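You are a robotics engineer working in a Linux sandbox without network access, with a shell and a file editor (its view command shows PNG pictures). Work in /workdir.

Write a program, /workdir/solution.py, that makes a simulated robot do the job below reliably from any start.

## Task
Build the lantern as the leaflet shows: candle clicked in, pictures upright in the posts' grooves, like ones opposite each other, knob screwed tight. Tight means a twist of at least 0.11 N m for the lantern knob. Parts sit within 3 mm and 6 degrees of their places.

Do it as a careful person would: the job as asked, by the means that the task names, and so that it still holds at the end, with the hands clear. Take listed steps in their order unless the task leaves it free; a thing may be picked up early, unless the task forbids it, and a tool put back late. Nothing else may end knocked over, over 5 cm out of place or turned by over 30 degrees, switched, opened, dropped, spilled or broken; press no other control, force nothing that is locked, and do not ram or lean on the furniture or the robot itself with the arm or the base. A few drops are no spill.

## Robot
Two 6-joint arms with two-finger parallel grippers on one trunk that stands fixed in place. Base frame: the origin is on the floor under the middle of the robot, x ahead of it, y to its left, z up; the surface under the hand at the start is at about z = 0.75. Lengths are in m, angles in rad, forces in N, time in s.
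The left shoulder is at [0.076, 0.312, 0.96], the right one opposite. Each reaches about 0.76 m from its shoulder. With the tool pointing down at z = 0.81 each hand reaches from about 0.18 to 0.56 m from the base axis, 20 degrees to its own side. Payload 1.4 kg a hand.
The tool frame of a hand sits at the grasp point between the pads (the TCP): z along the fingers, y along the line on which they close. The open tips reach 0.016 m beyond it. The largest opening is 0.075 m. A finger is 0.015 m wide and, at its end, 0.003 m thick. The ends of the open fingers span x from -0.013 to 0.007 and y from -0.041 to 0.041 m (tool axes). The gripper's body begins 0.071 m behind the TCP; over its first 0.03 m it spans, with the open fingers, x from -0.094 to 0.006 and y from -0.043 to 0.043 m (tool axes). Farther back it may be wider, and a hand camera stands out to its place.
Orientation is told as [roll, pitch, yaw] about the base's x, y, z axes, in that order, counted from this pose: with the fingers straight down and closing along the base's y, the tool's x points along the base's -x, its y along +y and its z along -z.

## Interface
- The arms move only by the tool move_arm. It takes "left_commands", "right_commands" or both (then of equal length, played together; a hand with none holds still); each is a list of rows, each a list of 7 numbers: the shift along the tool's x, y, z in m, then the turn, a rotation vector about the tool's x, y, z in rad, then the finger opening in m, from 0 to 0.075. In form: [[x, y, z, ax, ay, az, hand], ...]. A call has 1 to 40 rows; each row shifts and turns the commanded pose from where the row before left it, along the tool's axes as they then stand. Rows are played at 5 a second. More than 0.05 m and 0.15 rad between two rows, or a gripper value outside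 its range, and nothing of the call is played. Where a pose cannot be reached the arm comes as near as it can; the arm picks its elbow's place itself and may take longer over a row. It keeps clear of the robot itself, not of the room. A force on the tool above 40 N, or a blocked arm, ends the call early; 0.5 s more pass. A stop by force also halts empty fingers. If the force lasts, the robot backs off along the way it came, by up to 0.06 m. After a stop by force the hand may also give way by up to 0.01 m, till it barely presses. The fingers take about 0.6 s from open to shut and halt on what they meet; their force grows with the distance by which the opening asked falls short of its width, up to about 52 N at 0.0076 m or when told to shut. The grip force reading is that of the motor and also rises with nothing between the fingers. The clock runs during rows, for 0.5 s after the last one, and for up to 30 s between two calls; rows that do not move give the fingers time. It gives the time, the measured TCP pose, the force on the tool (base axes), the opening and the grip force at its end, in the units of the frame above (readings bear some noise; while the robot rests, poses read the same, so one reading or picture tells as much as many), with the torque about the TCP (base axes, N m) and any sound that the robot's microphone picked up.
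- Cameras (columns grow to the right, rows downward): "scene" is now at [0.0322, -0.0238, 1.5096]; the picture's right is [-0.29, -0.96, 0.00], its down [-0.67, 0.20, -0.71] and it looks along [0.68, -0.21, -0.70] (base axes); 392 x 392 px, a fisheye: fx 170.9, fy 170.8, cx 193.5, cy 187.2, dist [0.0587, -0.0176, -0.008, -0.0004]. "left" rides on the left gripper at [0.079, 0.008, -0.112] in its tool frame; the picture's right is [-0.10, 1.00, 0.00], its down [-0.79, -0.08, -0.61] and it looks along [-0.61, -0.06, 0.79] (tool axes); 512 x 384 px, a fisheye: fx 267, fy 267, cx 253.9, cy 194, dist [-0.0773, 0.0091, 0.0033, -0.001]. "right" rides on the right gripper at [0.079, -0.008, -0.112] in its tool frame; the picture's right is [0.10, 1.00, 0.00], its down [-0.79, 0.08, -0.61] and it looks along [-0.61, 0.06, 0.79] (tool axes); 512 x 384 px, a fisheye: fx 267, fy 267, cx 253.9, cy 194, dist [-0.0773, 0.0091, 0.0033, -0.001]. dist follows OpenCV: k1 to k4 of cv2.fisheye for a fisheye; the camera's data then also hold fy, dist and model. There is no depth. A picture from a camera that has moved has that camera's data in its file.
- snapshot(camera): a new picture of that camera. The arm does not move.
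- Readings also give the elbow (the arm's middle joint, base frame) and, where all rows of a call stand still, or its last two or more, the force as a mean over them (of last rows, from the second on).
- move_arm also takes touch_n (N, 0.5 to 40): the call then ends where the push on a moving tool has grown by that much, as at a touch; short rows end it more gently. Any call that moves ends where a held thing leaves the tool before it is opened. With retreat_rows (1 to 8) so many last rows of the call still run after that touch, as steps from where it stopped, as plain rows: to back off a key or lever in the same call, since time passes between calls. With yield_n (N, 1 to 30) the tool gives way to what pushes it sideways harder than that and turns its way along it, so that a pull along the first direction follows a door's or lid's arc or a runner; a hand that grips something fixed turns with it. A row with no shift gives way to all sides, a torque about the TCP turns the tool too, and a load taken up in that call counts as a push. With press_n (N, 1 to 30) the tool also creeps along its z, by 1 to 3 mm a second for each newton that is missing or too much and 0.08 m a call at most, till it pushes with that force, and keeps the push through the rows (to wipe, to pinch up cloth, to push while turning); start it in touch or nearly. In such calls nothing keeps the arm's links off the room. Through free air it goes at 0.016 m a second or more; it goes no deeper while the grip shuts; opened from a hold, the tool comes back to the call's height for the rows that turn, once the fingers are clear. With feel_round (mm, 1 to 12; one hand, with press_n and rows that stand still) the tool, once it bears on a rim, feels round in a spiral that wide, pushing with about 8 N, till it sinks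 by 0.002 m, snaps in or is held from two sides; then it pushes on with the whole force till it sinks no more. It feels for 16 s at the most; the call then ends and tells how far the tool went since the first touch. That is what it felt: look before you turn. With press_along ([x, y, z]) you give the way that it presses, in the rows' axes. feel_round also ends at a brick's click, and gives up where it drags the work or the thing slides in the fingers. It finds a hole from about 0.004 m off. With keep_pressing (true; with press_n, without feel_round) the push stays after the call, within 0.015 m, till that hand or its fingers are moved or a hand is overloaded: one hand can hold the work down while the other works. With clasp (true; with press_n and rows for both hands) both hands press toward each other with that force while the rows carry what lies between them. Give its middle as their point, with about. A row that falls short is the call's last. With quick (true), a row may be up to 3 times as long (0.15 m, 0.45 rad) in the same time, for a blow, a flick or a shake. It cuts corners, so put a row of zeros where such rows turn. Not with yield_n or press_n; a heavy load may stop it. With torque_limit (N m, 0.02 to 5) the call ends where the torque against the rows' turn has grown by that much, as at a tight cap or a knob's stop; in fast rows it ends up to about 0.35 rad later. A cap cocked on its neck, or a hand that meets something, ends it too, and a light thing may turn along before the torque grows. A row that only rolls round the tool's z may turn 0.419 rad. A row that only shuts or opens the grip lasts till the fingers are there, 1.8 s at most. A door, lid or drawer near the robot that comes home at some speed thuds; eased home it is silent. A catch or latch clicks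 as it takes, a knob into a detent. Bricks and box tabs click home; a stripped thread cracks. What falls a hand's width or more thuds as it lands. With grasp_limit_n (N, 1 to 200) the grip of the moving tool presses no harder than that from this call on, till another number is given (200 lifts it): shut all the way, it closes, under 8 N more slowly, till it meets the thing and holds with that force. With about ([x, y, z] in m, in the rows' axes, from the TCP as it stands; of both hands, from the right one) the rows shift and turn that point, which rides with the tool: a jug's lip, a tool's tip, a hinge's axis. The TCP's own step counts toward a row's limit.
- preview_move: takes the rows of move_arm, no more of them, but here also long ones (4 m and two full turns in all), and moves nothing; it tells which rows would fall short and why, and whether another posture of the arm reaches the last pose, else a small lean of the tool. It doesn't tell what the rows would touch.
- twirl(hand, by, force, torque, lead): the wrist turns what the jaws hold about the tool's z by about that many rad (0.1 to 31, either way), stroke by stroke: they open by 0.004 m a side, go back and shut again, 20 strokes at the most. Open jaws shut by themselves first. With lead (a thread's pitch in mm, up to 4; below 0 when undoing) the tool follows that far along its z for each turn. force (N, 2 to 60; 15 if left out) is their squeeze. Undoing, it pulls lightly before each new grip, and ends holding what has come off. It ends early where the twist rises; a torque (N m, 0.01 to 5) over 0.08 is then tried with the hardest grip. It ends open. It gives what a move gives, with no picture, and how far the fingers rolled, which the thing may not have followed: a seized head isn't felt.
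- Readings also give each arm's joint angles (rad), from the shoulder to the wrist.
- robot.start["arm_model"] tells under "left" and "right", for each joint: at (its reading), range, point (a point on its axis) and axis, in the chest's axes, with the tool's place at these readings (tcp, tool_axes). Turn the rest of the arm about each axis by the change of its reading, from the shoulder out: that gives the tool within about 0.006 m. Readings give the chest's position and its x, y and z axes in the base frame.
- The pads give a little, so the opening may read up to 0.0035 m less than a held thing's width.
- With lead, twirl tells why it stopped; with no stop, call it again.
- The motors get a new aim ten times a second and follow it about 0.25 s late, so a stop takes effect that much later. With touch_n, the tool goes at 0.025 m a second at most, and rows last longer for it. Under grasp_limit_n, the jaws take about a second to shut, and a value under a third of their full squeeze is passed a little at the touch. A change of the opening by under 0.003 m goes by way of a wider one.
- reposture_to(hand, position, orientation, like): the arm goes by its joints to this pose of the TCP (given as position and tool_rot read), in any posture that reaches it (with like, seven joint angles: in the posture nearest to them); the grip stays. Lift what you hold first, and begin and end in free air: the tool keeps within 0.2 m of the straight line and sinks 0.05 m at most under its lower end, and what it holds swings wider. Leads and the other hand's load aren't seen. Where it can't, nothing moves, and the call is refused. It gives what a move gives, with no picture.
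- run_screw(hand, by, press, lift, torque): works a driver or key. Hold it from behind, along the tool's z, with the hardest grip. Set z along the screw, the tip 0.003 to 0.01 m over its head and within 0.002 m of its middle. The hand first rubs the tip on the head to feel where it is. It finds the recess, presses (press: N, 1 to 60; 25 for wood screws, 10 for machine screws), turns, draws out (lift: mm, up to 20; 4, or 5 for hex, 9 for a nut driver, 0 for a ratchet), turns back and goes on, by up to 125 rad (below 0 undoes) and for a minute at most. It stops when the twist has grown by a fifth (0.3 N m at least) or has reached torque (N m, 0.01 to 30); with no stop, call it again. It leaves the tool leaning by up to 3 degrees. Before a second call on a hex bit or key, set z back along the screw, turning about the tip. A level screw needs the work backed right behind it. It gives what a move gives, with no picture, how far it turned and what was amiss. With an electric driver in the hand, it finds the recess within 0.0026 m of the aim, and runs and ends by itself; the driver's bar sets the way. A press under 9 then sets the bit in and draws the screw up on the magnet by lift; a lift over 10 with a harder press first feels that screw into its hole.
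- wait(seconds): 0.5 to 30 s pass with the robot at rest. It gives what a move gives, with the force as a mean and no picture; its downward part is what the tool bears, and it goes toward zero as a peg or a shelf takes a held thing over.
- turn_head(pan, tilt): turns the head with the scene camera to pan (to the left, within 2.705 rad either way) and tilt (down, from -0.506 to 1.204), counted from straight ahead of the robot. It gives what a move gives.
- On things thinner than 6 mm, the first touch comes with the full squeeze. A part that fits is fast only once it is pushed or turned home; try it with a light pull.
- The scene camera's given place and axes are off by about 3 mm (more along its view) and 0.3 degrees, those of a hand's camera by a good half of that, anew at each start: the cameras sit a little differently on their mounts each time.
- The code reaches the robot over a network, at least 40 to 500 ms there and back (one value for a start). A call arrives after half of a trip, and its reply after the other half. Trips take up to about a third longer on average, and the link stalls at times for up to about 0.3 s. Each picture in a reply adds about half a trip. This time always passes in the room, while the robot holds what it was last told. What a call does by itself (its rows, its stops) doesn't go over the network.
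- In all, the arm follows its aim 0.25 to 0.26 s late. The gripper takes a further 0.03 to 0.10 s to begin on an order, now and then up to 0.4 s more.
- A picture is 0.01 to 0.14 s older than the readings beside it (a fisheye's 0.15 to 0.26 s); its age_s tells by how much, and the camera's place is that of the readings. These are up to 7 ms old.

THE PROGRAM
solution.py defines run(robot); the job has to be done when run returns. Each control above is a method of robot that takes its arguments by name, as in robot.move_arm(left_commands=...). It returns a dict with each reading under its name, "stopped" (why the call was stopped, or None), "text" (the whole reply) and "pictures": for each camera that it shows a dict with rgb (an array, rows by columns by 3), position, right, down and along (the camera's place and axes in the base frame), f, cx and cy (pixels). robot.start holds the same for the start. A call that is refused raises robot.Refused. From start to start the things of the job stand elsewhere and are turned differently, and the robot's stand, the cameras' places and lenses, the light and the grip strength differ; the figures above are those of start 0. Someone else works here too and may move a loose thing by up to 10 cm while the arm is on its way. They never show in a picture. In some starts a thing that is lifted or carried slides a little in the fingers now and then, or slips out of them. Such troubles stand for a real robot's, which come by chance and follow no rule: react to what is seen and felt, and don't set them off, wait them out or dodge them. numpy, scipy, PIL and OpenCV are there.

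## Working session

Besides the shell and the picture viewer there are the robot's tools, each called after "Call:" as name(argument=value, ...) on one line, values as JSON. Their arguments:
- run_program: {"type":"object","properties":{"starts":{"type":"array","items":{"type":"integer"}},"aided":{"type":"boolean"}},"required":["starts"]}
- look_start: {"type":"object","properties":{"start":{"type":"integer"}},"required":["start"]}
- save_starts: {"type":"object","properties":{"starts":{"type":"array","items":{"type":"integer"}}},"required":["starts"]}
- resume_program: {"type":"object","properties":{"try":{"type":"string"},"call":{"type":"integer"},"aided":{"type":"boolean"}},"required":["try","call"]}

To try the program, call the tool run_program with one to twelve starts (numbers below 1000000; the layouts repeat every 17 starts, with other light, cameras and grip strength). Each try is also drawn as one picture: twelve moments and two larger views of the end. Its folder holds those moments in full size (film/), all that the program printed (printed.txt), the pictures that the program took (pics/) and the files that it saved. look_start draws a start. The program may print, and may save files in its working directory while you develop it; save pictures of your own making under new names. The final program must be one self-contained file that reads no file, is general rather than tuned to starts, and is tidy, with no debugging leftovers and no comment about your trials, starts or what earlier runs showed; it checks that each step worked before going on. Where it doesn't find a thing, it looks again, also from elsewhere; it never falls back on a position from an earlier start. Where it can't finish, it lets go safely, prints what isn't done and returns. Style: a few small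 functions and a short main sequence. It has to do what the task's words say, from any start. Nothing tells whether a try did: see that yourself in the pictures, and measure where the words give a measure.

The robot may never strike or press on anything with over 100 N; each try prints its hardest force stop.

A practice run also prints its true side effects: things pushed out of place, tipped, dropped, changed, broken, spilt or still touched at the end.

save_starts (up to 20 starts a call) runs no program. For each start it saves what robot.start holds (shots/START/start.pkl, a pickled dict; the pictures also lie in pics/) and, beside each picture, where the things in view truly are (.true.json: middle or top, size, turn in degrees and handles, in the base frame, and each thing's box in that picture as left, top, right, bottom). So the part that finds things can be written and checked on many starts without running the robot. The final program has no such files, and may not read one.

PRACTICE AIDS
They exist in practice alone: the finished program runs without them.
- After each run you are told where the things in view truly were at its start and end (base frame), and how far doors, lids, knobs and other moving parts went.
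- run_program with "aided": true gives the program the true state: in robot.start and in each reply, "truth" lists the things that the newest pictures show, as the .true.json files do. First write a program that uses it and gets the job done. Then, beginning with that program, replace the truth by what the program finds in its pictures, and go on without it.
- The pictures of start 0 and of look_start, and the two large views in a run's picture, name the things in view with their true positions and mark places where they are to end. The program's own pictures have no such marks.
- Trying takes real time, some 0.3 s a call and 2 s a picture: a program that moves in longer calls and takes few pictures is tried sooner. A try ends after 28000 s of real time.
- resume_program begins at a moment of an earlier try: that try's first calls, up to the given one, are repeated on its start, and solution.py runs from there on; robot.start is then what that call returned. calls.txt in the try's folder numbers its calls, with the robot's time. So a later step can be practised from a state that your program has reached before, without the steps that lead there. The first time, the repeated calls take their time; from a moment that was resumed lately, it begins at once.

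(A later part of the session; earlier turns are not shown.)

```bash
cd /workdir; cat src/e_arm.py src/f_bench.py
```

```text
# ---------------------------------------------------------------- the arms

BAND = np.array([6, 17, 12, 12, 11, 11]) * 1e-3      # friction holds a joint this far from its aim (rad)
STIFFNESS = np.array([80, 80, 80, 10, 10, 10.0])     # N m per rad
SLACK = spread(0.7, 0.7, 0.7, 0.25, 0.25, 0.25)


class Arm(Node):
    """An arm's true tool pose: its readings, with joint offsets, sag and a shift that the filter learns."""
    size = 21

    def __init__(self, world, robot, name):
        super().__init__(world, name)
        self.robot, self.side, self.q = robot, SIDE[name], np.zeros(6)
        self.set(None, np.eye(4), SLACK)
        self.errors[6:12] = 0, 0.001, 0.001, 0.012, 0.012, 0
        sigmas = np.r_[np.array([0.7, 1, 1.5, 2.5, 2.5, 2.5]) * DEG, 0, 0.002, 0.003, 0.006, 0.006, 0.003, 0.01, 0.004, 0.005]
        world.cov[self.slot[6:], self.slot[6:]] = sigmas ** 2
        self.camera = Node(world, name + ' camera')
        mount = at(0.079, 0.0077 * self.side, -0.1122, (90 + 5.6 * self.side) * DEG) @ turn(0, -37.73 * DEG)
        self.camera.set(self, mount, spread(1.2, 1.2, 1.2, 0.2, 0.2, 0.2))
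        picture = robot.start['pictures'][name]
        self.camera.grey = table_colour(picture)
        self.read(robot.start)
        self.camera_to_tool = inv(picture_pose(picture)) @ forward(self.side, self.q)[0]
        self.aim, self.grip, self.clicks = self.q, OPEN, 0
        self.centre, self.way = np.zeros(6), np.zeros(6)

    def bearing(self, point):
        return np.arctan2(point[1] - 0.3 * self.side, point[0] - 0.06)

    def load(self, q):
        """The torque of the arm's own weight on each joint."""
        T, points, axes = forward(self.side, q)
        centres = np.array([points[1:3].mean(0), points[2:4].mean(0), points[3], points[4], put(T, [-0.03, 0, -0.1])])
        weights = np.outer([1.2, 1.0, 0.4, 0.4, 0.8], [0, 0, -9.8])
        return np.array([np.cross(centres - points[j], weights)[np.clip(j - 1, 0, 4):].sum(0) @ axes[j] for j in range(6)])

    def truly(self, q, load):
        T, points, axes = forward(self.side, q + self.errors[:6] + self.errors[6:12] * load)
        return at(*self.errors[12:]) @ T @ self.local, np.c_[np.cross(points, axes), axes].T

    @property
    def pose(self):
        return self.truly(self.q, self.weight)[0]

    def rates(self):
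        J, screws = super().rates(), self.truly(self.q, self.weight)[1]
        J[:, self.slot[6:]] = np.c_[screws, screws * self.weight, np.eye(6)[:, :3]]
        return J

    def joints_for(self, T):
        """The joint readings at which the tool truly has the pose T."""
        q = backward(self.side, at(*-self.errors[12:]) @ T @ inv(self.local))
        return q - self.errors[:6] - self.errors[6:12] * self.load(q)

    def note(self, reading):
        """Takes a new tool pose from the readings. The play in the joints changes as they move."""
        q = backward(self.side, reading)
        kept, slot = np.exp(-np.abs(q - self.q).max() / 0.1), self.slot[:6]
        self.world.cov[slot] *= kept
        self.world.cov[:, slot] *= kept
        self.loosen((1 - kept ** 2) * SLACK)
        self.local, self.q, self.weight = twist(kept * untwist(self.local)), q, self.load(q)

    def read(self, reply):
        T = at(*reply[self.name + '_position'])
        T[:3, :3] = Rotation.from_euler('xyz', reply[self.name + '_tool_rot']).as_matrix()
        self.note(T @ DOWN)
        self.opening, self.torque = reply[self.name + '_opening'], reply[self.name + '_torque'][2]
        self.shape = hand_shape(round(self.opening / MM))

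    def sync(self):
        """Gives the arm its aim anew, since the rows' small errors add up."""
        T = forward(self.side, self.aim)[0] @ DOWN
        with contextlib.suppress(self.robot.Refused):
            self.read(self.robot.reposture_to(hand=self.name, position=T[:3, 3].tolist(), like=np.insert(self.aim, 2, 0).tolist(),
                                              orientation=Rotation.from_matrix(T[:3, :3]).as_euler('xyz').tolist()))

    def rows(self, aims):
        """Rows of move_arm that take the arm's aim through these joint angles."""
        rows, last = [], self.aim
        for aim in aims:
            step = untwist(inv(forward(self.side, last)[0]) @ forward(self.side, aim)[0])
            count = int(max(norm(step[:3]) / 0.04, norm(step[3:]) / 0.12)) + 1
            poses = [forward(self.side, q)[0] for q in np.linspace(last, aim, count + 1)]
            rows += [[*untwist(inv(a) @ b).tolist(), self.grip] for a, b in zip(poses, poses[1:])]
            last = aim
        return rows

    def play(self, aims, rest=1, **options):
        """Takes the aim through these joint angles. A stop is a failure, unless it is the torque limit's."""
        rows, self.stalled = self.rows(aims) + [[0] * 6 + [self.grip]] * rest, False
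        for first in range(0, len(rows), 40):
            reply = self.robot.move_arm(**{self.name + '_commands': rows[first:first + 40]}, **options)
            self.read(reply)
            self.clicks += 'snap' in reply['text'].partition('heard')[2]
            if reply['stopped'] or 'out of reach' in reply['text']:
                self.aim, self.stalled, torque = self.q, 'torque_limit' in options and bool(reply['stopped']), self.torque
                self.sync()
                if not self.stalled:
                    raise Failed(f"the {self.name} arm was stopped: {reply['stopped'] or 'out of reach'}")
                self.torque = torque
                return
        self.aim = aims[-1] if len(aims) else self.aim

    def learn(self, miss):
        self.centre = np.clip(self.centre + 0.4 * miss, -0.02, 0.02)

    def give(self, q, point, force):
        """How far the joints give way when the point that rides with the tool pushes with this force."""
        T, points, axes = forward(self.side, q)
        return np.cross(axes, put(T, point) - points) @ force / STIFFNESS

    def move(self, path, free=True, push=0.0, **options):
        """Takes the joints through these readings, aiming past each by the friction of its joint, and pushing down (N)."""
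        q, aim, aims, moved = self.q, self.aim, [], np.zeros(6, bool)
        for target in path:
            moves = np.abs(target - q) > 2e-3
            self.way, q, moved = np.where(moves, np.sign(target - q), self.way), np.where(moves, target, q), moved | moves
            aims.append(np.where(moved, target + self.centre + self.way * BAND + self.give(target, np.zeros(3), [0, 0, -push]), aim))
        far = np.abs(q - self.q) > 0.04
        self.play(aims, **options)
        if free:
            self.learn(far * (path[-1] - self.q))

    def line(self, *poses, step=8 * MM, free=True, **options):
        """Moves the tool straight through these true poses."""
        path = []
        for start, T in zip((self.pose, *poses), poses):
            shift = untwist(inv(start) @ T)
            count = int(max(norm(shift[:3]), 0.2 * norm(shift[3:])) / step) + 1
            path += [self.joints_for(start @ twist(shift * k / count)) for k in range(1, count + 1)]
        self.move(path, free, **options)

    def settle(self, T, point, tolerance=1 * MM, tries=4):
        """Brings the point that rides with the tool to where the pose T has it. The joints stick over
        small moves, so each try backs off a little and comes in again from above."""
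        for _ in range(tries):
            miss = put(self.pose, point) - put(T, point)
            if norm(miss * [1, 1, 0.5]) < tolerance and norm(untwist(inv(T) @ self.pose)[3:]) < tolerance / 0.07:
                return
            q = self.joints_for(T)
            descent = q - self.joints_for(at(z=5 * MM) @ T)
            self.way = np.where(descent < -1e-3, -1, 1)
            run_up, aim = self.way * np.maximum(np.abs(descent), 0.6 * BAND), q + self.centre + self.way * BAND
            back = aim - run_up - 2 * self.way * BAND
            self.play([back, back, aim - run_up, aim - run_up / 2, aim])
            self.learn(q - self.q)

    def press(self, point, *stages, rows=5):
        """Each stage is a pose and a force: the arm aims as far beyond the pose as makes the point
        that rides with the tool push with that force."""
        aims = [self.aim]
        for T, force in stages:
            q = self.joints_for(T)
            give = self.give(q, point, force)
            aims += list(np.linspace(aims[-1], q + self.centre + give + np.clip(give, -BAND, BAND), rows + 1)[1:])
        self.play(aims[1:])

    def relax(self):
        """Aims at where the arm stands, so that it pushes on nothing."""
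        self.play([self.q + self.centre])

    def fingers(self, opening, limit=200):
        self.grip = float(opening)
        self.play([], rest=3, grasp_limit_n=limit)


# ---------------------------------------------------------------- finding things and getting about

PINCH = at(-2 * MM, 0, 7 * MM)       # the middle of the pads, in the tool's axes
ELBOW_ROOM = 35 * MM                 # the robot keeps its hands this much farther apart than their shapes ask


def in_fingers(part, *sigmas):
    """Covariance of a held part's pose from its standard errors about the pads, in the tool's axes."""
    A = adjoint(inv(part.local) @ PINCH)
    return A @ spread(*sigmas) @ A.T


def strain(q):
    """How awkward a posture is."""
    return np.inf if leeway(q) < 0.03 else 0.15 / (leeway(q) + 0.05) + 0.15 / (q[2] - 0.3) ** 2 + 0.3 * (q[4] - np.pi / 2) ** 2 + 0.05 * q[5] ** 2


class Bench(World):
    """The table with the kit on it, the robot at it, and what is known of both."""

    def __init__(self, robot):
        super().__init__()
        self.robot, self.body, self.head, self.leaflet = robot, Node(self, 'robot'), Node(self, 'scene'), Node(self, 'leaflet')
        self.body.known = True
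        self.arms = [Arm(self, robot, name) for name in SIDE]
        self.rack, self.base, self.candle, self.frame, self.large, self.small, self.knob = (
            Node(self, name) for name in ('rack', 'base', 'candle', 'top frame', 'large roof', 'small roof', 'knob'))
        self.posts = [Node(self, 'post') for _ in range(4)]
        self.panels = [Node(self, kind + ' panel') for kind in ('blossom', 'fish', 'fish', 'blossom')]

    def other(self, arm):
        return self.arms[arm is self.arms[0]]

    def snapshot(self, camera):
        name = camera.name.split()[0]
        picture = self.robot.snapshot(camera=name)['pictures'][name]
        if camera is self.head:
            camera.local, camera.grey = picture_pose(picture), table_colour(picture)
        else:
            camera.parent.note(picture_pose(picture) @ camera.parent.camera_to_tool)
        return View(picture, camera)

    def look(self, arm):
        """Fits the things near the arm's camera to a new picture; view.seen tells which were where they should be."""
        view = self.snapshot(arm.camera)
        near = [t for t in self.things() if t.name in SEEN and norm((t.pose - arm.camera.pose)[:3, 3]) < 0.45]
        view.seen = {}
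        for thing in sorted(near, key=lambda t: list(SEEN).index(t.name)):
            if thing.parent is self.rack and not self.rack.sighted:
                continue
            thing.loosen(spread(0.05, 0.05, 0.05, 0.03, 0.03, 0.03))
            if thing.parent in self.arms:
                self.follow(view, thing, in_fingers(thing, 6, 0.2, 6, 0.3, 12, 0.3))
            score = self.fit(view, [thing], SEEN[thing.name]) if thing.sighted else self.fit(view, thing.family(), SEEN[thing.name], 0.4)
            if score is not None:
                view.seen[thing] = score >= SEEN[thing.name]
                thing.sighted |= view.seen[thing]
        arm.sighted |= any(view.seen.values())
        return view

    def candidates(self, view, part, rests=(UPRIGHT,)):
        """The ways in which the view may show the part on the table, the best first: match, foot and rest."""
        before, found = (part.parent, part.local, part.rest, part.known, self.cov.copy()), []
        for rest in rests:
            wide = max(6, np.ptp(put(rest, part.shape.points)[:, 0]) / MM / 10)
            yaws = np.arange(0, 360, 30 if part is self.rack else 20) if part is self.rack or rest is not UPRIGHT else (
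                [0] if part.name in ROUND else np.arange(0, 90, 22.5))
            middle = put(rest, part.shape.points[part.shape.skin(view.camera.parent)][-1]) * (part is self.candle)
            for spot, yaw in itertools.product(self.spots(view, part, rest, 4 if part.name in ROUND else 2), yaws):
                part.stand(at(*spot, 0, yaw * DEG) @ at(*-middle), rest, spread(wide, wide, 2, *[LEAN.get(part.name, 1)] * 2, 9))
                score, pose = self.fit(view, part.family(), share=0.4), self.trial[self.nodes.index(part)][0]
                found += [(score, pose @ inv(rest), rest)] if score else []
        part.parent, part.local, part.rest, part.known, self.cov = before
        found.sort(key=lambda f: -f[0])
        return [f for i, f in enumerate(found) if all(norm((f[1] - g[1])[:2, 3]) > 0.03 for g in found[:i])]

    def obstacles(self, arm, without=()):
        """What the hand must keep clear of; by more, as long as it has not seen how true its readings are."""
        return [(t.shape.grown(ELBOW_ROOM if t in self.arms else 0 if arm.sighted or t is self.body else 25 * MM), t.pose)
                for t in self.things() if t not in arm.family() and t not in without]

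    def bodies(self, arm, T):
        """The hand and what it holds, with the tool at the pose T."""
        held = [(t.shape, T @ inv(arm.pose) @ t.pose) for t in arm.family()[1:] if t.shape]
        return [(hand_shape(round(max(arm.grip, arm.opening) / MM)), T)] + held

    def route(self, arm, T):
        """Joint angles along a clear way to the pose T, if one is found: ways grow from both ends, by chance, till two can be joined."""
        start, goal, obstacles = arm.q, arm.joints_for(T), self.obstacles(arm)
        if leeway(goal) < 0:
            raise Failed(f'the {arm.name} arm does not reach far enough')

        def room(q):
            return gap(self.bodies(arm, arm.truly(q, arm.weight)[0]), obstacles, 16 * MM)

        def leg(a, b):
            return np.linspace(a, b, int(np.abs((b - a) * [1, 1, 1, 0.7, 0.6, 0.4]).max() / 0.025) + 2)[1:]

        def clear(a, b):
            return all(room(q) > min(15 * MM, *(g - 1.5 * MM + 0.03 * norm(q - end) for end, g in ends)) for q in RNG.permutation(leg(a, b)))

        ends, ways = [(start, room(start)), (goal, room(goal))], ([[start]], [[goal]])
        for attempt in range(600):
            mine, theirs = ways[attempt % 2], ways[1 - attempt % 2]
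            way = mine[int(len(mine) * RNG.random() ** 2)]
            if attempt:
                shift = RNG.normal([0, 0, 0.05], min(0.005 * attempt, 0.06))
                way = way + [arm.joints_for(at(*shift) @ arm.truly(way[-1], arm.weight)[0])]
                if leeway(way[-1]) < 0 or not clear(way[-2], way[-1]):
                    continue
                mine.append(way)
            for other in (theirs[0], theirs[-1]):
                if clear(way[-1], other[-1]):
                    stops = (way + other[::-1])[::-1 if attempt % 2 else 1]
                    return np.concatenate([[a, *leg(a, b)[::-2][::-1]] for a, b in zip(stops, stops[1:])])[1:]

    def travel(self, arm, T, insist=True):
        """Takes the tool to the pose T; where it must, the other arm makes room."""
        path = self.route(arm, T)
        if path is None and insist:
            self.park(self.other(arm))
            path = self.route(arm, T)
        if path is None:
            raise Failed(f'the {arm.name} arm finds no clear way')
        arm.move(path)
        arm.sync()

    def park(self, arm):
        arm.grip = arm.grip if len(arm.family()) > 2 else OPEN
        T = tool(0.2, 0.56 * arm.side, 1.0, 1.0 * arm.side, 0.3)
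        if norm((arm.pose - T)[:3, 3]) > 0.03:
            self.travel(arm, T, insist=False)

    def viewpoints(self, arm, point, tilt, swing, avoid):
        """Clear tool poses from which the camera sees the point: near it, and about at this tilt and swing."""
        options, obstacles = [], self.obstacles(arm) + list(avoid)
        blinds = [t for t in self.things() if t not in arm.family() and t.shape.distance(put(inv(t.pose), [point]))[0] > 15 * MM]
        for t, s in itertools.product(np.arange(-10, 51, 10) * DEG, np.arange(-90, 91, 15) * DEG):
            turned = tool(0, 0, 0, arm.bearing(point) + s, t)
            for distance, (u, v) in itertools.product(np.arange(0.19, 0.4, 0.03), ((0, -0.3), (0, -0.6), (0.55, -0.3), (-0.55, -0.3))):
                T = at(*point - put(turned @ arm.camera.local, distance * unit(np.array([u, v, 1])))) @ turned
                options.append((strain(backward(arm.side, T)) + 20 * distance + 3 * (u * u + (v + 0.3) ** 2)
                                + 3 * (t - tilt) ** 2 + 3 * (s - swing) ** 2, T))
        for cost, T in sorted(options, key=lambda o: o[0]):
            if (cost < np.inf and T[2, 3] > TABLE + 0.1 and all(gap([(hand_shape(75), T)], [o]) >= 0.02 for o in obstacles[::-1])
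                    and leeway(arm.joints_for(T)) > 0.03 and not hidden(T @ arm.camera.local, point[None], blinds)[0]):
                yield T

    def face(self, arm, point, tilt=10 * DEG, swing=0.0, avoid=()):
        """Points the arm's camera at the point and looks."""
        arm.grip = OPEN
        for T in itertools.islice(self.viewpoints(arm, np.array(point), tilt, swing, avoid), 0, 12, 3):
            try:
                self.travel(arm, T, insist=False)
                return self.look(arm)
            except Failed as trouble:
                print(trouble)
        raise Failed(f'the {arm.name} camera finds no place to look from')

    def guesses(self, part, rests):
        """Where to look for a part: where it was, where the head camera may show it, then all over the table."""
        if part.known:
            yield part.foot[:2, 3]
        for arm in self.arms:
            self.park(arm)
        for _, foot, _ in self.candidates(self.snapshot(self.head), part, rests)[:3]:
            yield foot[:2, 3]
        yield from itertools.product((self.edge + 0.3, self.edge + 0.1), (0.5, 0.3, 0.1, -0.1, -0.3, -0.5))

    def look_at(self, place, swing=0.0):
        """Looks at this place on the table with the nearer free hand."""
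        arm = min(self.arms, key=lambda a: (len(a.family()) > 2, -a.side * place[1]))
        if norm(self.other(arm).pose[:2, 3] - place) < 0.25:
            self.park(self.other(arm))
        return self.face(arm, [*place, TABLE + 0.02], swing=swing * arm.side)

    def spot(self, view, part, rests=(UPRIGHT,), near=None):
        """Takes the part to be where it matches the view best, if it matches anywhere (or near this place)."""
        before, part.sighted = heading(part.pose), False
        for score, foot, rest in self.candidates(view, part, rests):
            if score >= SEEN[part.name] and (near is None or norm(foot[:2, 3] - near) < 0.18):
                if part is self.base:
                    foot = foot @ turn(2, before - heading(foot) - wrap(before - heading(foot), np.pi / 2))
                part.stand(foot, rest, spread(6, 6, 2 if rest is UPRIGHT else 4, *[LEAN.get(part.name, 1)] * 2, 4))
                return True

    def locate(self, part, rests=(UPRIGHT,)):
        """Makes sure with a hand camera where the part is: a new find counts once a second view bears it out."""
        for place in self.guesses(part, rests):
            with contextlib.suppress(Failed):
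                for swing in (0, -0.6, 0.3):
                    view = self.look_at(place, swing)
                    if view.seen.get(part):
                        return
                    if not self.spot(view, part, rests, place):
                        break
                    place = part.foot[:2, 3]
        raise Failed(f'the {part.name} is not to be seen')

    def shade(self, view, part, points):
        """The logarithm of the colour at those of the part's points that show, else nan."""
        points = put(part.pose, points * MM)
        uv = project(view.picture, put(inv(view.camera.pose), points))
        shows = usable(view.picture, uv) & ~hidden(view.camera.pose, points, self.things())
        return np.where(shows[:, None], lookup(view.log, uv), np.nan)

    def grooves(self, view, post):
        """For each face of the post: how much the view speaks for a dark groove down its middle."""
        for k in range(4):
            face = turn(2, k * np.pi / 2)
            lines = [put(face, [(8.3, y, z) for z in range(25, 105, 2)]) for y in (-5, 0, 5)]
            one, middle, two = (self.shade(view, post, line)[:, 0] for line in lines)
            sight = unit(put(inv(post.pose @ face), view.camera.pose[:3, 3])[:2])
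            yield np.nansum((np.minimum(one, two) - middle).clip(-0.1, 0.3) - 0.1) * (sight[0] > 0.6)

    def read_rack(self):
        """Looks which way the posts' grooves face, and which picture each panel bears."""
        arm, dark, blue = self.arms[0], 0, []
        face = np.array([(x, y, z) for x in range(-30, 31, 6) for y in (-1.8, 1.8) for z in range(30, 95, 6)])
        for x, direction in ((-0.06, -30), (0.03, -30), (-0.02, -65)):
            point = put(self.rack.pose, [x, -0.06, 0.07])
            view = self.face(arm, point, swing=direction * DEG - arm.bearing(point))
            dark += np.array([list(self.grooves(view, post)) for post in self.posts])
            blue.append([self.shade(view, panel, face) @ [0, -1, 1] for panel in self.panels])
        for post, faces in zip(self.posts, dark):
            post.set(self.rack, post.local @ turn(2, np.argmax(faces + np.roll(faces, -1)) * np.pi / 2), spread(1, 1, 0.5, 1, 1, 2))
        for rank, i in enumerate(np.argsort(np.nanmedian(blue, axis=(0, 2)))):
            self.panels[i].name = 'fish panel' if rank < 2 else 'blossom panel'
            self.panels[i].shape = SHAPES[self.panels[i].name]

    def overview(self):
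        """Finds the larger things in the head camera's picture, and the near edge of the table."""
        view = self.snapshot(self.head)
        grid = table_grid()[:60, 100:160]
        light = lookup(view.log[..., 1], project(view.picture, put(inv(self.head.pose), grid)))
        self.edge = grid[np.argmax(np.median(np.diff(light, axis=0), axis=1)), 0, 0]
        for i, (post, panel) in enumerate(zip(self.posts, self.panels)):
            post.set(self.rack, at(0.052 * i - 0.100, -0.085, 0.008), spread(0.7, 0.7, 0.5, 1, 1, 2))
            panel.set(self.rack, at(0.052 * i - 0.102, 0.04, 0.006, np.pi / 2), spread(1.5, 0.7, 0.5, 2, 0.3, 1))
        for part in (self.rack, self.base, self.frame, self.large, self.small, self.knob, self.candle):
            self.spot(view, part)
            self.leaflet.local, self.leaflet.known = at(*self.rack.pose[:2, 3], TABLE), self.rack.known

    def survey(self):
        """Finds all parts: from the head first, then from close by."""
        for arm in self.arms:
            arm.sync()
            self.park(arm)
        self.robot.turn_head(pan=-0.15, tilt=1.0)
        self.overview()
        self.locate(self.base)
        self.face(self.arms[int(self.base.pose[1, 3] >= 0)], self.base.pose[:3, 3])
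        self.locate(self.rack)
        self.read_rack()
        for part in (self.frame, self.large, self.small, self.knob, self.candle):
            if not part.sighted:
                self.locate(part)
```

```bash
cd /workdir; cat src/g_build.py
```

```text
# ---------------------------------------------------------------- taking and putting down

# floor: lowest height of the fingertips on the part, width: between them (mm); step: turn between its grips,
# alike: turn after which it fits its seat again (degrees); entry: height over the seat at which it meets it,
# clear: height at which it is free all round (mm); push: force that takes it home (N).
# A close fit is started askew: the part leans by cock (degrees), so that its corner (mm) dips in first,
# this far short of its place (mm), and is dragged (N) till that corner meets the walls.
Kind = collections.namedtuple('Kind', 'floor width step alike entry clear push corner cock short drag',
                              defaults=[(0, 0, 0), 0, 0, 0])
PANEL = Kind(80, 3, 180, 180, 100.5, 112, 3)
KINDS = {'base': Kind(22.5, 41, 15, 90, 0, 0, 0), 'candle': Kind(12, 34, 15, 15, 9.5, 10, 18),
         'post': Kind(88, 16, 90, 360, 11, 11, 3, (3.4, 3.4, 0), 7, 2.5, 1),
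         'blossom panel': PANEL, 'fish panel': PANEL, 'top frame': Kind(50, 13.6, 90, 90, 11, 11, 6),
         'large roof': Kind(23.5, 34, 90, 90, 42, 78, 3, (-7, -7, 22), -4, 2, 0.5),
         'small roof': Kind(19.5, 26, 90, 90, 10, 42, 3, (-7, -7, 18), -4, 2, 0.5),
         'knob': Kind(10.5, 28, 15, 15, 13.5, 13, 2)}
BACK = at(z=-45 * MM)                # where the tool waits before a grip and after it


def grip_pose(kind, yaw, tilt, lean=0):
    """The tool's pose in the axes of a part that it holds."""
    height = kind.floor + 8.5 * (np.cos(tilt * DEG) + abs(np.sin(tilt * DEG)))
    return tool(0, 0, height * MM, yaw * DEG, 0) @ turn(0, lean * DEG) @ turn(1, -tilt * DEG) @ inv(PINCH)


def has_hold(arm, part):
    """Do the shut fingers stand as far apart as the part is wide?"""
    width = KINDS[part.name].width * MM
    return max(0.5 * MM, width - 7 * MM) < arm.opening < width + 3 * MM


class Seat:
    """Where a part belongs: a pose in a thing's axes, or on the table; posts are those that take the part."""

    def __init__(self, holder, local, posts=()):
        self.holder, self.local, self.posts = holder, local, posts

    @property
    def pose(self):
        T = self.local if self.holder is None else self.holder.pose @ self.local
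        if len(self.posts) < 4:
            return T
        tops = np.array([put(inv(T) @ post.pose, [0, 0, 0.12])[:2] @ [1, 1j] for post in self.posts])
        return T @ at(tops.mean().real, tops.mean().imag, 0, np.angle(-((tops - tops.mean()) ** 4).sum()) / 4)

    def over(self, part, height):
        """The tool pose that has the held part this many mm over the seat."""
        return self.pose @ at(z=height * MM) @ inv(part.local)

    def miss(self, part):
        """The part's place in the seat's axes, in mm."""
        return (inv(self.pose) @ part.pose)[:3, 3] / MM


class Carrier(Bench):
    """Takes parts and stands them on the table."""

    def holds(self, arm, part, pose, lift, leans=(0,)):
        """The grips (yaw and tilt) with which the arm can hold the part at this pose, with their cost and lean."""
        kind, found, obstacles = KINDS[part.name], {}, self.obstacles(arm, [self.other(arm), *part.family()])
        hand = hand_shape(round(kind.width + 22))
        for yaw, tilt, lean in itertools.product(range(0, 360, kind.step), range(0, 51, 5 if kind.step > 15 else 10), leans):
            T = pose @ grip_pose(kind, yaw, tilt, lean)
            if (yaw, tilt) in found and found[yaw, tilt][0] < 3 or leeway(backward(arm.side, T)) < -0.3:
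                continue
            cost = max(strain(arm.joints_for(U)) for U in (T, T @ BACK, at(z=lift) @ T)) + abs(lean) / 2
            room = cost < np.inf and gap([(hand, T), (hand, T @ BACK)], obstacles, 12 * MM)
            if room > 1.5 * MM:
                found[yaw, tilt] = min(found.get((yaw, tilt), (np.inf,)), (cost + 4 * MM / room + ((tilt - 25) / 30) ** 2, lean))
        return found

    def plan(self, part, pose):
        """The best way to get the part to the pose: cost, arm, grip, the same with its lean, and the part's turn in its seat."""
        kind, options = KINDS[part.name], []
        for arm in self.arms:
            takes = self.holds(arm, part, part.pose, 25 * MM, (0, 3, -3, 6, -6, 9, -9) if kind is PANEL else (0,))
            puts = takes and self.holds(arm, part, pose, (kind.clear + 12) * MM)
            crossing = arm.side * (pose[1, 3] - part.pose[1, 3]) > 0.03 and part is not self.base
            options += [(takes[a][0] + puts[b][0] + 1.5 * crossing, arm, a, takes[a][1], b[0] - a[0]) for a in takes for b in puts
                        if a[1] == b[1] and (b[0] - a[0]) % kind.alike == 0]
        if not options:
            return np.inf, None, None, None, None
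        cost, arm, grip, lean, spin = min(options, key=lambda o: o[0])
        return cost, arm, grip_pose(kind, *grip), grip_pose(kind, *grip, lean), turn(2, spin * DEG)

    def take(self, part, seat):
        """Grips the part so that it can go to the seat, and lifts it."""
        kind = KINDS[part.name]
        _, arm, grip, leaning, spin = self.plan(part, seat.pose)
        if arm is None:
            raise Failed(f'no grip takes the {part.name} to its place')
        if gap([(hand_shape(75), part.pose @ leaning @ BACK)], [(hand_shape(75), self.other(arm).pose)], 0.08) < 0.08:
            self.park(self.other(arm))
        arm.grip = (kind.width + 22) * MM
        self.travel(arm, part.pose @ leaning @ BACK)
        for offset in (at(z=-20 * MM), np.eye(4)):
            if not self.look(arm).seen.get(part):
                raise Failed(f'the {part.name} is not where it was')
            arm.line(part.pose @ leaning @ offset)
        arm.settle(part.pose @ leaning, PINCH[:3, 3], 1.2 * MM)
        arm.fingers(0)
        if not has_hold(arm, part):
            arm.fingers((kind.width + 22) * MM)
            arm.line(arm.pose @ BACK)
            raise Failed(f'the fingers missed the {part.name}')
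        seat.local, lift = seat.local @ spin, 25 if part.parent in (None, self.rack) else kind.clear + 12
        part.set(arm, inv(grip), spread(0, 0, 0, 0, 0, 10 * (part is self.base)))
        part.loosen(in_fingers(part, 1.5, 0.3, 1.5, 0.7, 2, 0.7))
        arm.line(at(z=lift * MM) @ arm.pose, free=False)
        self.check_hold(part)

    def check_hold(self, part):
        """Sees how the part sits in the fingers, even if it has slid."""
        if not has_hold(part.parent, part):
            raise Failed(f'the {part.name} has slipped out')
        for slide in (1, 5):
            part.loosen(in_fingers(part, 1, 0.1, 1, 0.2, 2, 0.2) * slide ** 2)
            if self.look(part.parent).seen.get(part):
                return
        raise Failed(f'the {part.name} does not show in the fingers')

    def release(self, part, seat):
        """Lets go of the part and draws the hand back."""
        arm, foot = part.parent, part.pose
        arm.relax()
        arm.fingers((KINDS[part.name].width + 20) * MM)
        if seat.holder:
            part.set(seat.holder, seat.local, spread(1, 1, 1, 0.7, 0.7, 2))
        else:
            part.stand(foot, UPRIGHT, spread(4, 4, 2, 0.1, 0.1, 3))
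        arm.line(arm.pose @ BACK)
        return arm

    def set_down(self, part, seat):
        """Stands the held part on the table."""
        arm = part.parent
        self.travel(arm, seat.over(part, 15))
        with contextlib.suppress(Failed):
            self.check_hold(part)
        arm.settle(seat.over(part, 8), part.local[:3, 3], 1.5 * MM, 2)
        arm.line(seat.over(part, -8), free=False)
        self.release(part, seat)
        if not self.look(arm).seen.get(part):
            self.locate(part)


# ---------------------------------------------------------------- putting in

TRIES = 14
# A panel enters the grooves from the side, while it reaches down to this height over its seat (mm): one edge
# pushes a post back and sweeps over its face till the post drops onto it; then the other edge does the same.
# The stops on the way: mm along the panel, mm outward, and degrees by which the other edge is swung out.
LATCH_HEIGHT = 86
LATCH_STOPS = [(-9, 2, 12), (0.5, 3.5, 12), (0.5, -4, 12), (9.5, 0, 12), (9.5, 0, 3), (0, 0, 3), (0, -4, 0), (0, 3.5, 0)]


def scatter(attempt):
    """A small shift of the aim, which spirals out from try to try."""
    return at(*0.45 * MM * np.sqrt(attempt) * np.array([np.cos(2.4 * attempt), np.sin(2.4 * attempt)]))


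def askew(part, seat, side, height, short=1.0):
    """The tool pose that has the part leaning to this side, with its corner this many mm over the rim."""
    kind = KINDS[part.name]
    corner, (x, y) = at(*np.r_[side, 1] * kind.corner * MM), side * kind.cock * DEG
    place = at(*-short * side * kind.short * MM, (kind.entry + height) * MM)
    return seat.pose @ place @ corner @ turn(1, x) @ turn(0, -y) @ inv(part.local @ corner)


def swung(part, seat, end, along, out, angle, height=LATCH_HEIGHT):
    """The tool pose that has a panel at one of LATCH_STOPS, with this end (1 or -1) leading."""
    outward = np.sign(seat.local[:2, 3] @ seat.local[:2, 1])
    edge = at(end * (41.5 + along) * MM, outward * out * MM, height * MM, -end * outward * angle * DEG)
    return seat.pose @ edge @ at(-end * 41.5 * MM) @ inv(part.local)


class Builder(Carrier):
    """Puts parts in their seats."""

    def easiest(self, part, choices, poses, extra=lambda choice: 0):
        """The choices in the order of how well the hand that holds the part gets to their poses."""
        arm, obstacles = part.parent, self.obstacles(part.parent, [self.other(part.parent)])
        return sorted(choices, key=lambda choice: extra(choice) + max(
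            min(strain(arm.joints_for(T)), 9) + 9 * (gap(self.bodies(arm, T)[:1], obstacles) < 3 * MM) for T in poses(choice)))

    def sides(self, part, seat):
        """The sides to which the part can be dragged, the best first: away from the shoulder it slides most easily."""
        inward = unit(put(inv(seat.pose), [0.06, 0.3 * part.parent.side, 0])[:2])
        return self.easiest(part, CORNERS, lambda side: [askew(part, seat, side, 0)], lambda side: 3 * side @ inward)

    def ends(self, part, seat):
        return self.easiest(part, (1, -1), lambda end: [swung(part, seat, end, *LATCH_STOPS[0], h) for h in (LATCH_HEIGHT, 120)])

    def watch(self, part, seat, swing=0.0):
        """Points the free hand's camera at the seat, clear of the other hand's way."""
        arm, kind = part.parent, KINDS[part.name]
        poses = [seat.over(part, h) for h in (kind.clear + 12, kind.entry / 2, 0)]
        if kind is PANEL:
            poses.append(swung(part, seat, self.ends(part, seat)[0], *LATCH_STOPS[0]))
        else:
            poses += [askew(part, seat, side, 3) for side in self.sides(part, seat)[:2]]
        way = [(self.bodies(arm, T)[0][0].grown(ELBOW_ROOM), T) for T in poses] + self.bodies(arm, poses[0])
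        try:
            view = self.face(self.other(arm), put(seat.pose, [0, 0, (kind.entry + kind.corner[2]) * MM]), 20 * DEG, swing, way)
        except Failed:
            return self.park(self.other(arm))
        if not any(view.seen.get(thing) for thing in seat.holder.family()):
            self.locate(self.base)
            self.park(self.other(arm))

    def observe(self, part):
        """Looks with both cameras, allowing for the lantern having given way to a touch."""
        self.base.loosen(spread(2, 2, 0, 0, 0, 1.5))
        self.look(self.other(part.parent))
        self.check_hold(part)

    def align(self, part, target, tolerance=1.1 * MM):
        """Brings the held part to where target() has the tool, as both hand cameras see it."""
        arm, corner = part.parent, np.multiply(KINDS[part.name].corner, [0, 0, MM])
        arm.line(at(z=3 * MM) @ target())
        for _ in range(3):
            arm.settle(target(), put(part.local, corner), tolerance, 3)
            self.observe(part)
            if norm((put(part.pose, corner) - put(target() @ part.local, corner))[:2]) < 1.2 * tolerance:
                return

    def sunk(self, part, seat):
        return seat.miss(part)[2] < KINDS[part.name].entry - 3

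    def tap(self, part, seat, attempt):
        """Lowers the part straight onto its seat, a few times, till it sinks."""
        arm, kind, origin = part.parent, KINDS[part.name], part.local[:3, 3]
        self.align(part, lambda: scatter(attempt) @ seat.over(part, kind.entry + 3))
        for again in range(3):
            if again:
                arm.line(scatter(attempt + again) @ seat.over(part, kind.entry + 8), free=False)
                arm.settle(scatter(attempt + again) @ seat.over(part, kind.entry + 3), origin, tries=2)
            low = at(z=(kind.entry - 6 - seat.miss(part)[2]) * MM) @ arm.pose
            arm.line(low, step=3 * MM, free=False)
            arm.press(origin, (low, [0, 0, -1.5]), rows=3)
            if self.sunk(part, seat):
                return True

    def drag(self, part, seat, attempt):
        """Sets the part on the rim askew, drags it to the walls and stands it up; if it doesn't sink, stirs it."""
        arm, kind, side = part.parent, KINDS[part.name], self.sides(part, seat)[int(attempt % 3 == 2)]
        self.align(part, lambda: scatter(attempt) @ askew(part, seat, side, kind.clear - kind.entry + 3))
        corner, low = put(part.local, np.r_[side, 1] * kind.corner * MM), seat.over(part, kind.entry - 4)
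        down, pull = np.array([0, 0, -2.0]), seat.pose[:3, :2] @ (side * kind.drag)
        rise = (put(arm.pose, corner) - put(askew(part, seat, side, 0), corner))[2]
        arm.line(at(z=-rise - 4.5 * MM) @ arm.pose, step=3 * MM, free=False)
        arm.press(corner, (askew(part, seat, side, -3, 0), down + pull), (low, down + 0.7 * pull), (low, down + pull / 2))
        if not self.sunk(part, seat) and norm(seat.miss(part)[:2]) < 5:
            arm.press(corner, *[(seat.pose @ turn(2, 2.5 * DEG * np.sin(1.6 * a)) @ inv(seat.pose) @ low,
                                 down + pull / 3 + 0.07 * a * np.array([np.cos(a), np.sin(a), 0])) for a in np.arange(0, 13, 0.8)], rows=2)
        return self.sunk(part, seat)

    def latch(self, part, seat, attempt):
        """Works a panel's edges into the two grooves, and sees that both posts go along with it."""
        arm, end = part.parent, self.ends(part, seat)[int(attempt % 3 == 2)]
        self.align(part, lambda: swung(part, seat, end, *LATCH_STOPS[0], PANEL.entry + 10), 2 * MM)
        stops = [swung(part, seat, end, *stop) for stop in LATCH_STOPS]
        arm.line(stops[0])
        arm.line(*stops[1:], step=2 * MM, free=False)
        return self.in_grooves(part, seat)

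    def in_grooves(self, part, seat):
        """Do both edges of the held panel lie in the grooves of their posts, however these lean?"""
        places = [post.local for post in seat.posts]
        for post in seat.posts:
            post.loosen(spread(0.2, 0.2, 0.1, 2, 2, 2))
        try:
            self.observe(part)
            mouths = [put(inv(part.pose) @ post.pose, [0, 0, 0.106]) / MM for post in seat.posts]
            return all(abs(x) < 49 and abs(y) < 2.2 for x, y, _ in mouths)
        finally:
            for post, place in zip(seat.posts, places):
                post.set(self.base, place, spread(0.4, 0.4, 0.3, 0.7, 0.7, 2))

    def push_home(self, part, seat):
        """Pushes the started part down, and tells whether it has come home: the candle by its click, others by sight."""
        arm, kind, clicks = part.parent, KINDS[part.name], part.parent.clicks
        arm.line(seat.over(part, 0), step=5 * MM, free=False)
        arm.press(part.local[:3, 3], (seat.over(part, 0), [0, 0, -kind.push]))
        arm.relax()
        if part is self.candle:
            return arm.clicks > clicks
        if kind is not PANEL:
            self.observe(part)
        return (kind is not PANEL or self.in_grooves(part, seat)) and seat.miss(part)[2] < 4

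    def check_seated(self, part, seat):
        """Sees that the part has stayed in its seat; in doubt, from one more side."""
        self.base.loosen(spread(2, 2, 0, 0, 0, 1.5))
        views = [self.look(arm) for arm in self.arms]
        for arm in (*self.arms, None):
            if any(view.seen.get(part) for view in views) and norm(seat.miss(part)) < 2.7:
                return
            if arm:
                self.park(self.other(arm))
                views = [self.face(arm, put(seat.pose, part.shape.middle), 30 * DEG)]
        raise Failed(f'the {part.name} does not sit in its place')

    def insert(self, part, seat):
        """Carries the held part to its seat and puts it in. Where it stays on the rim, it is lifted and aimed again."""
        arm, kind = part.parent, KINDS[part.name]
        start = self.latch if kind is PANEL else self.drag if kind.drag else self.tap
        self.watch(part, seat)
        self.travel(arm, seat.over(part, kind.clear + 12))
        for attempt in range(TRIES):
            if attempt % 4 == 3:
                self.watch(part, seat, 0.6 * (-1) ** (attempt // 4))
            self.check_hold(part)
            if start(part, seat, attempt) and self.push_home(part, seat):
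                self.release(part, seat)
                return self.check_seated(part, seat)
            self.raise_clear(part, seat)
        raise Failed(f'the {part.name} does not go in')

    def raise_clear(self, part, seat):
        """Lifts the held part straight out of its seat."""
        arm, rise = part.parent, KINDS[part.name].clear + 8 - seat.miss(part)[2]
        if rise > 0 and norm(seat.miss(part)[:2]) < 40:
            arm.relax()
            arm.line(at(z=rise * MM) @ arm.pose, free=False)
            self.base.loosen(spread(2, 2, 0, 0, 0, 1.5))


# ---------------------------------------------------------------- the knob

TWIST = 0.16                         # N m at which a stroke ends: tight is 0.11
SQUEEZE = 9                          # N on the knob, so that the fingers slip before the thread is harmed


class Screwer(Builder):
    """Screws the knob on, in strokes about its axis."""

    def stroke(self, arm, holds):
        """The longest run of tool poses that turns the knob clockwise with one of these holds, the flatter the worse."""
        axis, obstacles, runs = at(*self.frame.pose[:2, 3]), self.obstacles(arm, [self.other(arm), self.knob]), []
        for T in holds:
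            first = arm.bearing(axis[:3, 3]) + 90 * DEG - heading(T @ DOWN)
            poses = [axis @ turn(2, first - k * 10 * DEG) @ inv(axis) @ T for k in range(19)]
            for good, run in itertools.groupby(poses, lambda U: strain(arm.joints_for(U)) < 3 and gap([(hand_shape(45), U)], obstacles) > 4 * MM):
                run = list(run)[:16]
                runs += [(len(run) - np.arccos(min(1, -T[2, 2])) / (5 * DEG), run)] if good and len(run) > 3 else []
        if not runs:
            raise Failed('the hand cannot turn the knob')
        return max(runs, key=lambda r: r[0])[1]

    def start_thread(self, knob, seat):
        """Sets the held knob on the stud and turns it, till the thread holds it against a light pull."""
        arm = knob.parent
        for attempt in range(TRIES):
            first = self.stroke(arm, [seat.over(knob, 8)])[0]
            seat.local = seat.local @ turn(2, heading(inv(seat.pose) @ first @ knob.local))
            self.watch(knob, seat, 0.5 * (attempt % 3 - 1) * (attempt > 0))
            self.travel(arm, seat.over(knob, 24))
            self.check_hold(knob)
            if any(self.tap(knob, seat, attempt + again) for again in range(3)):
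                self.park(self.other(arm))
                arm.line(*self.stroke(arm, [seat.over(knob, 8)])[1:], step=14 * MM, free=False, push=2)
                arm.line(at(z=8 * MM) @ arm.pose, free=False)
                self.frame.loosen(spread(2, 2, 2, 1, 1, 3))
                self.check_hold(knob)
                if seat.miss(knob)[2] < 11:
                    arm.line(at(z=-3 * MM) @ arm.pose, free=False)
                    return arm
            self.raise_clear(knob, seat)
        raise Failed('the knob does not take the thread')

    def let_go(self, arm, seat, height):
        """Opens the fingers round the knob, which stays on the stud at about this height (mm)."""
        arm.relax()
        arm.fingers(0.045)
        self.knob.set(self.frame, seat.local @ at(z=height * MM), spread(0.5, 0.5, 1, 0.5, 0.5, 0))
        self.frame.loosen(spread(1, 1, 1, 0.5, 0.5, 2))

    def regrip(self, arm):
        """Turns the open hand back, looks, grips the knob anew, and gives the poses of the next stroke."""
        def run():
            return self.stroke(arm, [at(*self.knob.pose[:3, 3]) @ grip_pose(KINDS['knob'], 0, tilt) for tilt in range(0, 46, 5)])

        poses = run()
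        nearest = np.argmin([norm(untwist(inv(arm.pose) @ T)[3:]) for T in poses])
        arm.line(*poses[nearest::-3], poses[0], step=24 * MM)
        self.base.loosen(spread(2, 2, 0, 0, 0, 8))
        if not self.look(arm).seen.get(self.knob):
            raise Failed('the knob is not on the stud')
        poses = run()
        arm.settle(poses[0], PINCH[:3, 3], 2 * MM, 2)
        arm.fingers(0, SQUEEZE)
        if not has_hold(arm, self.knob):
            raise Failed('the fingers missed the knob')
        return poses

    def screw(self, knob, seat):
        """Starts the knob and turns it till it lies on the roof and two strokes in a row end at the twist."""
        arm = self.start_thread(knob, seat)
        self.let_go(arm, seat, 7.5)
        stalls = 0
        for _ in range(50):
            poses, height = self.regrip(arm), seat.miss(knob)[2]
            near = height < 2.5 or stalls
            arm.line(*poses[1:], step=(9 if near else 20) * MM, free=False, push=4 if near else 2, torque_limit=TWIST)
            stalls = (stalls + 1) * arm.stalled
            self.let_go(arm, seat, max(0, height - len(poses) / 36))
            if stalls >= 2 and height < 3:
                return arm.line(arm.pose @ BACK)
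        raise Failed('the knob does not come tight')
```

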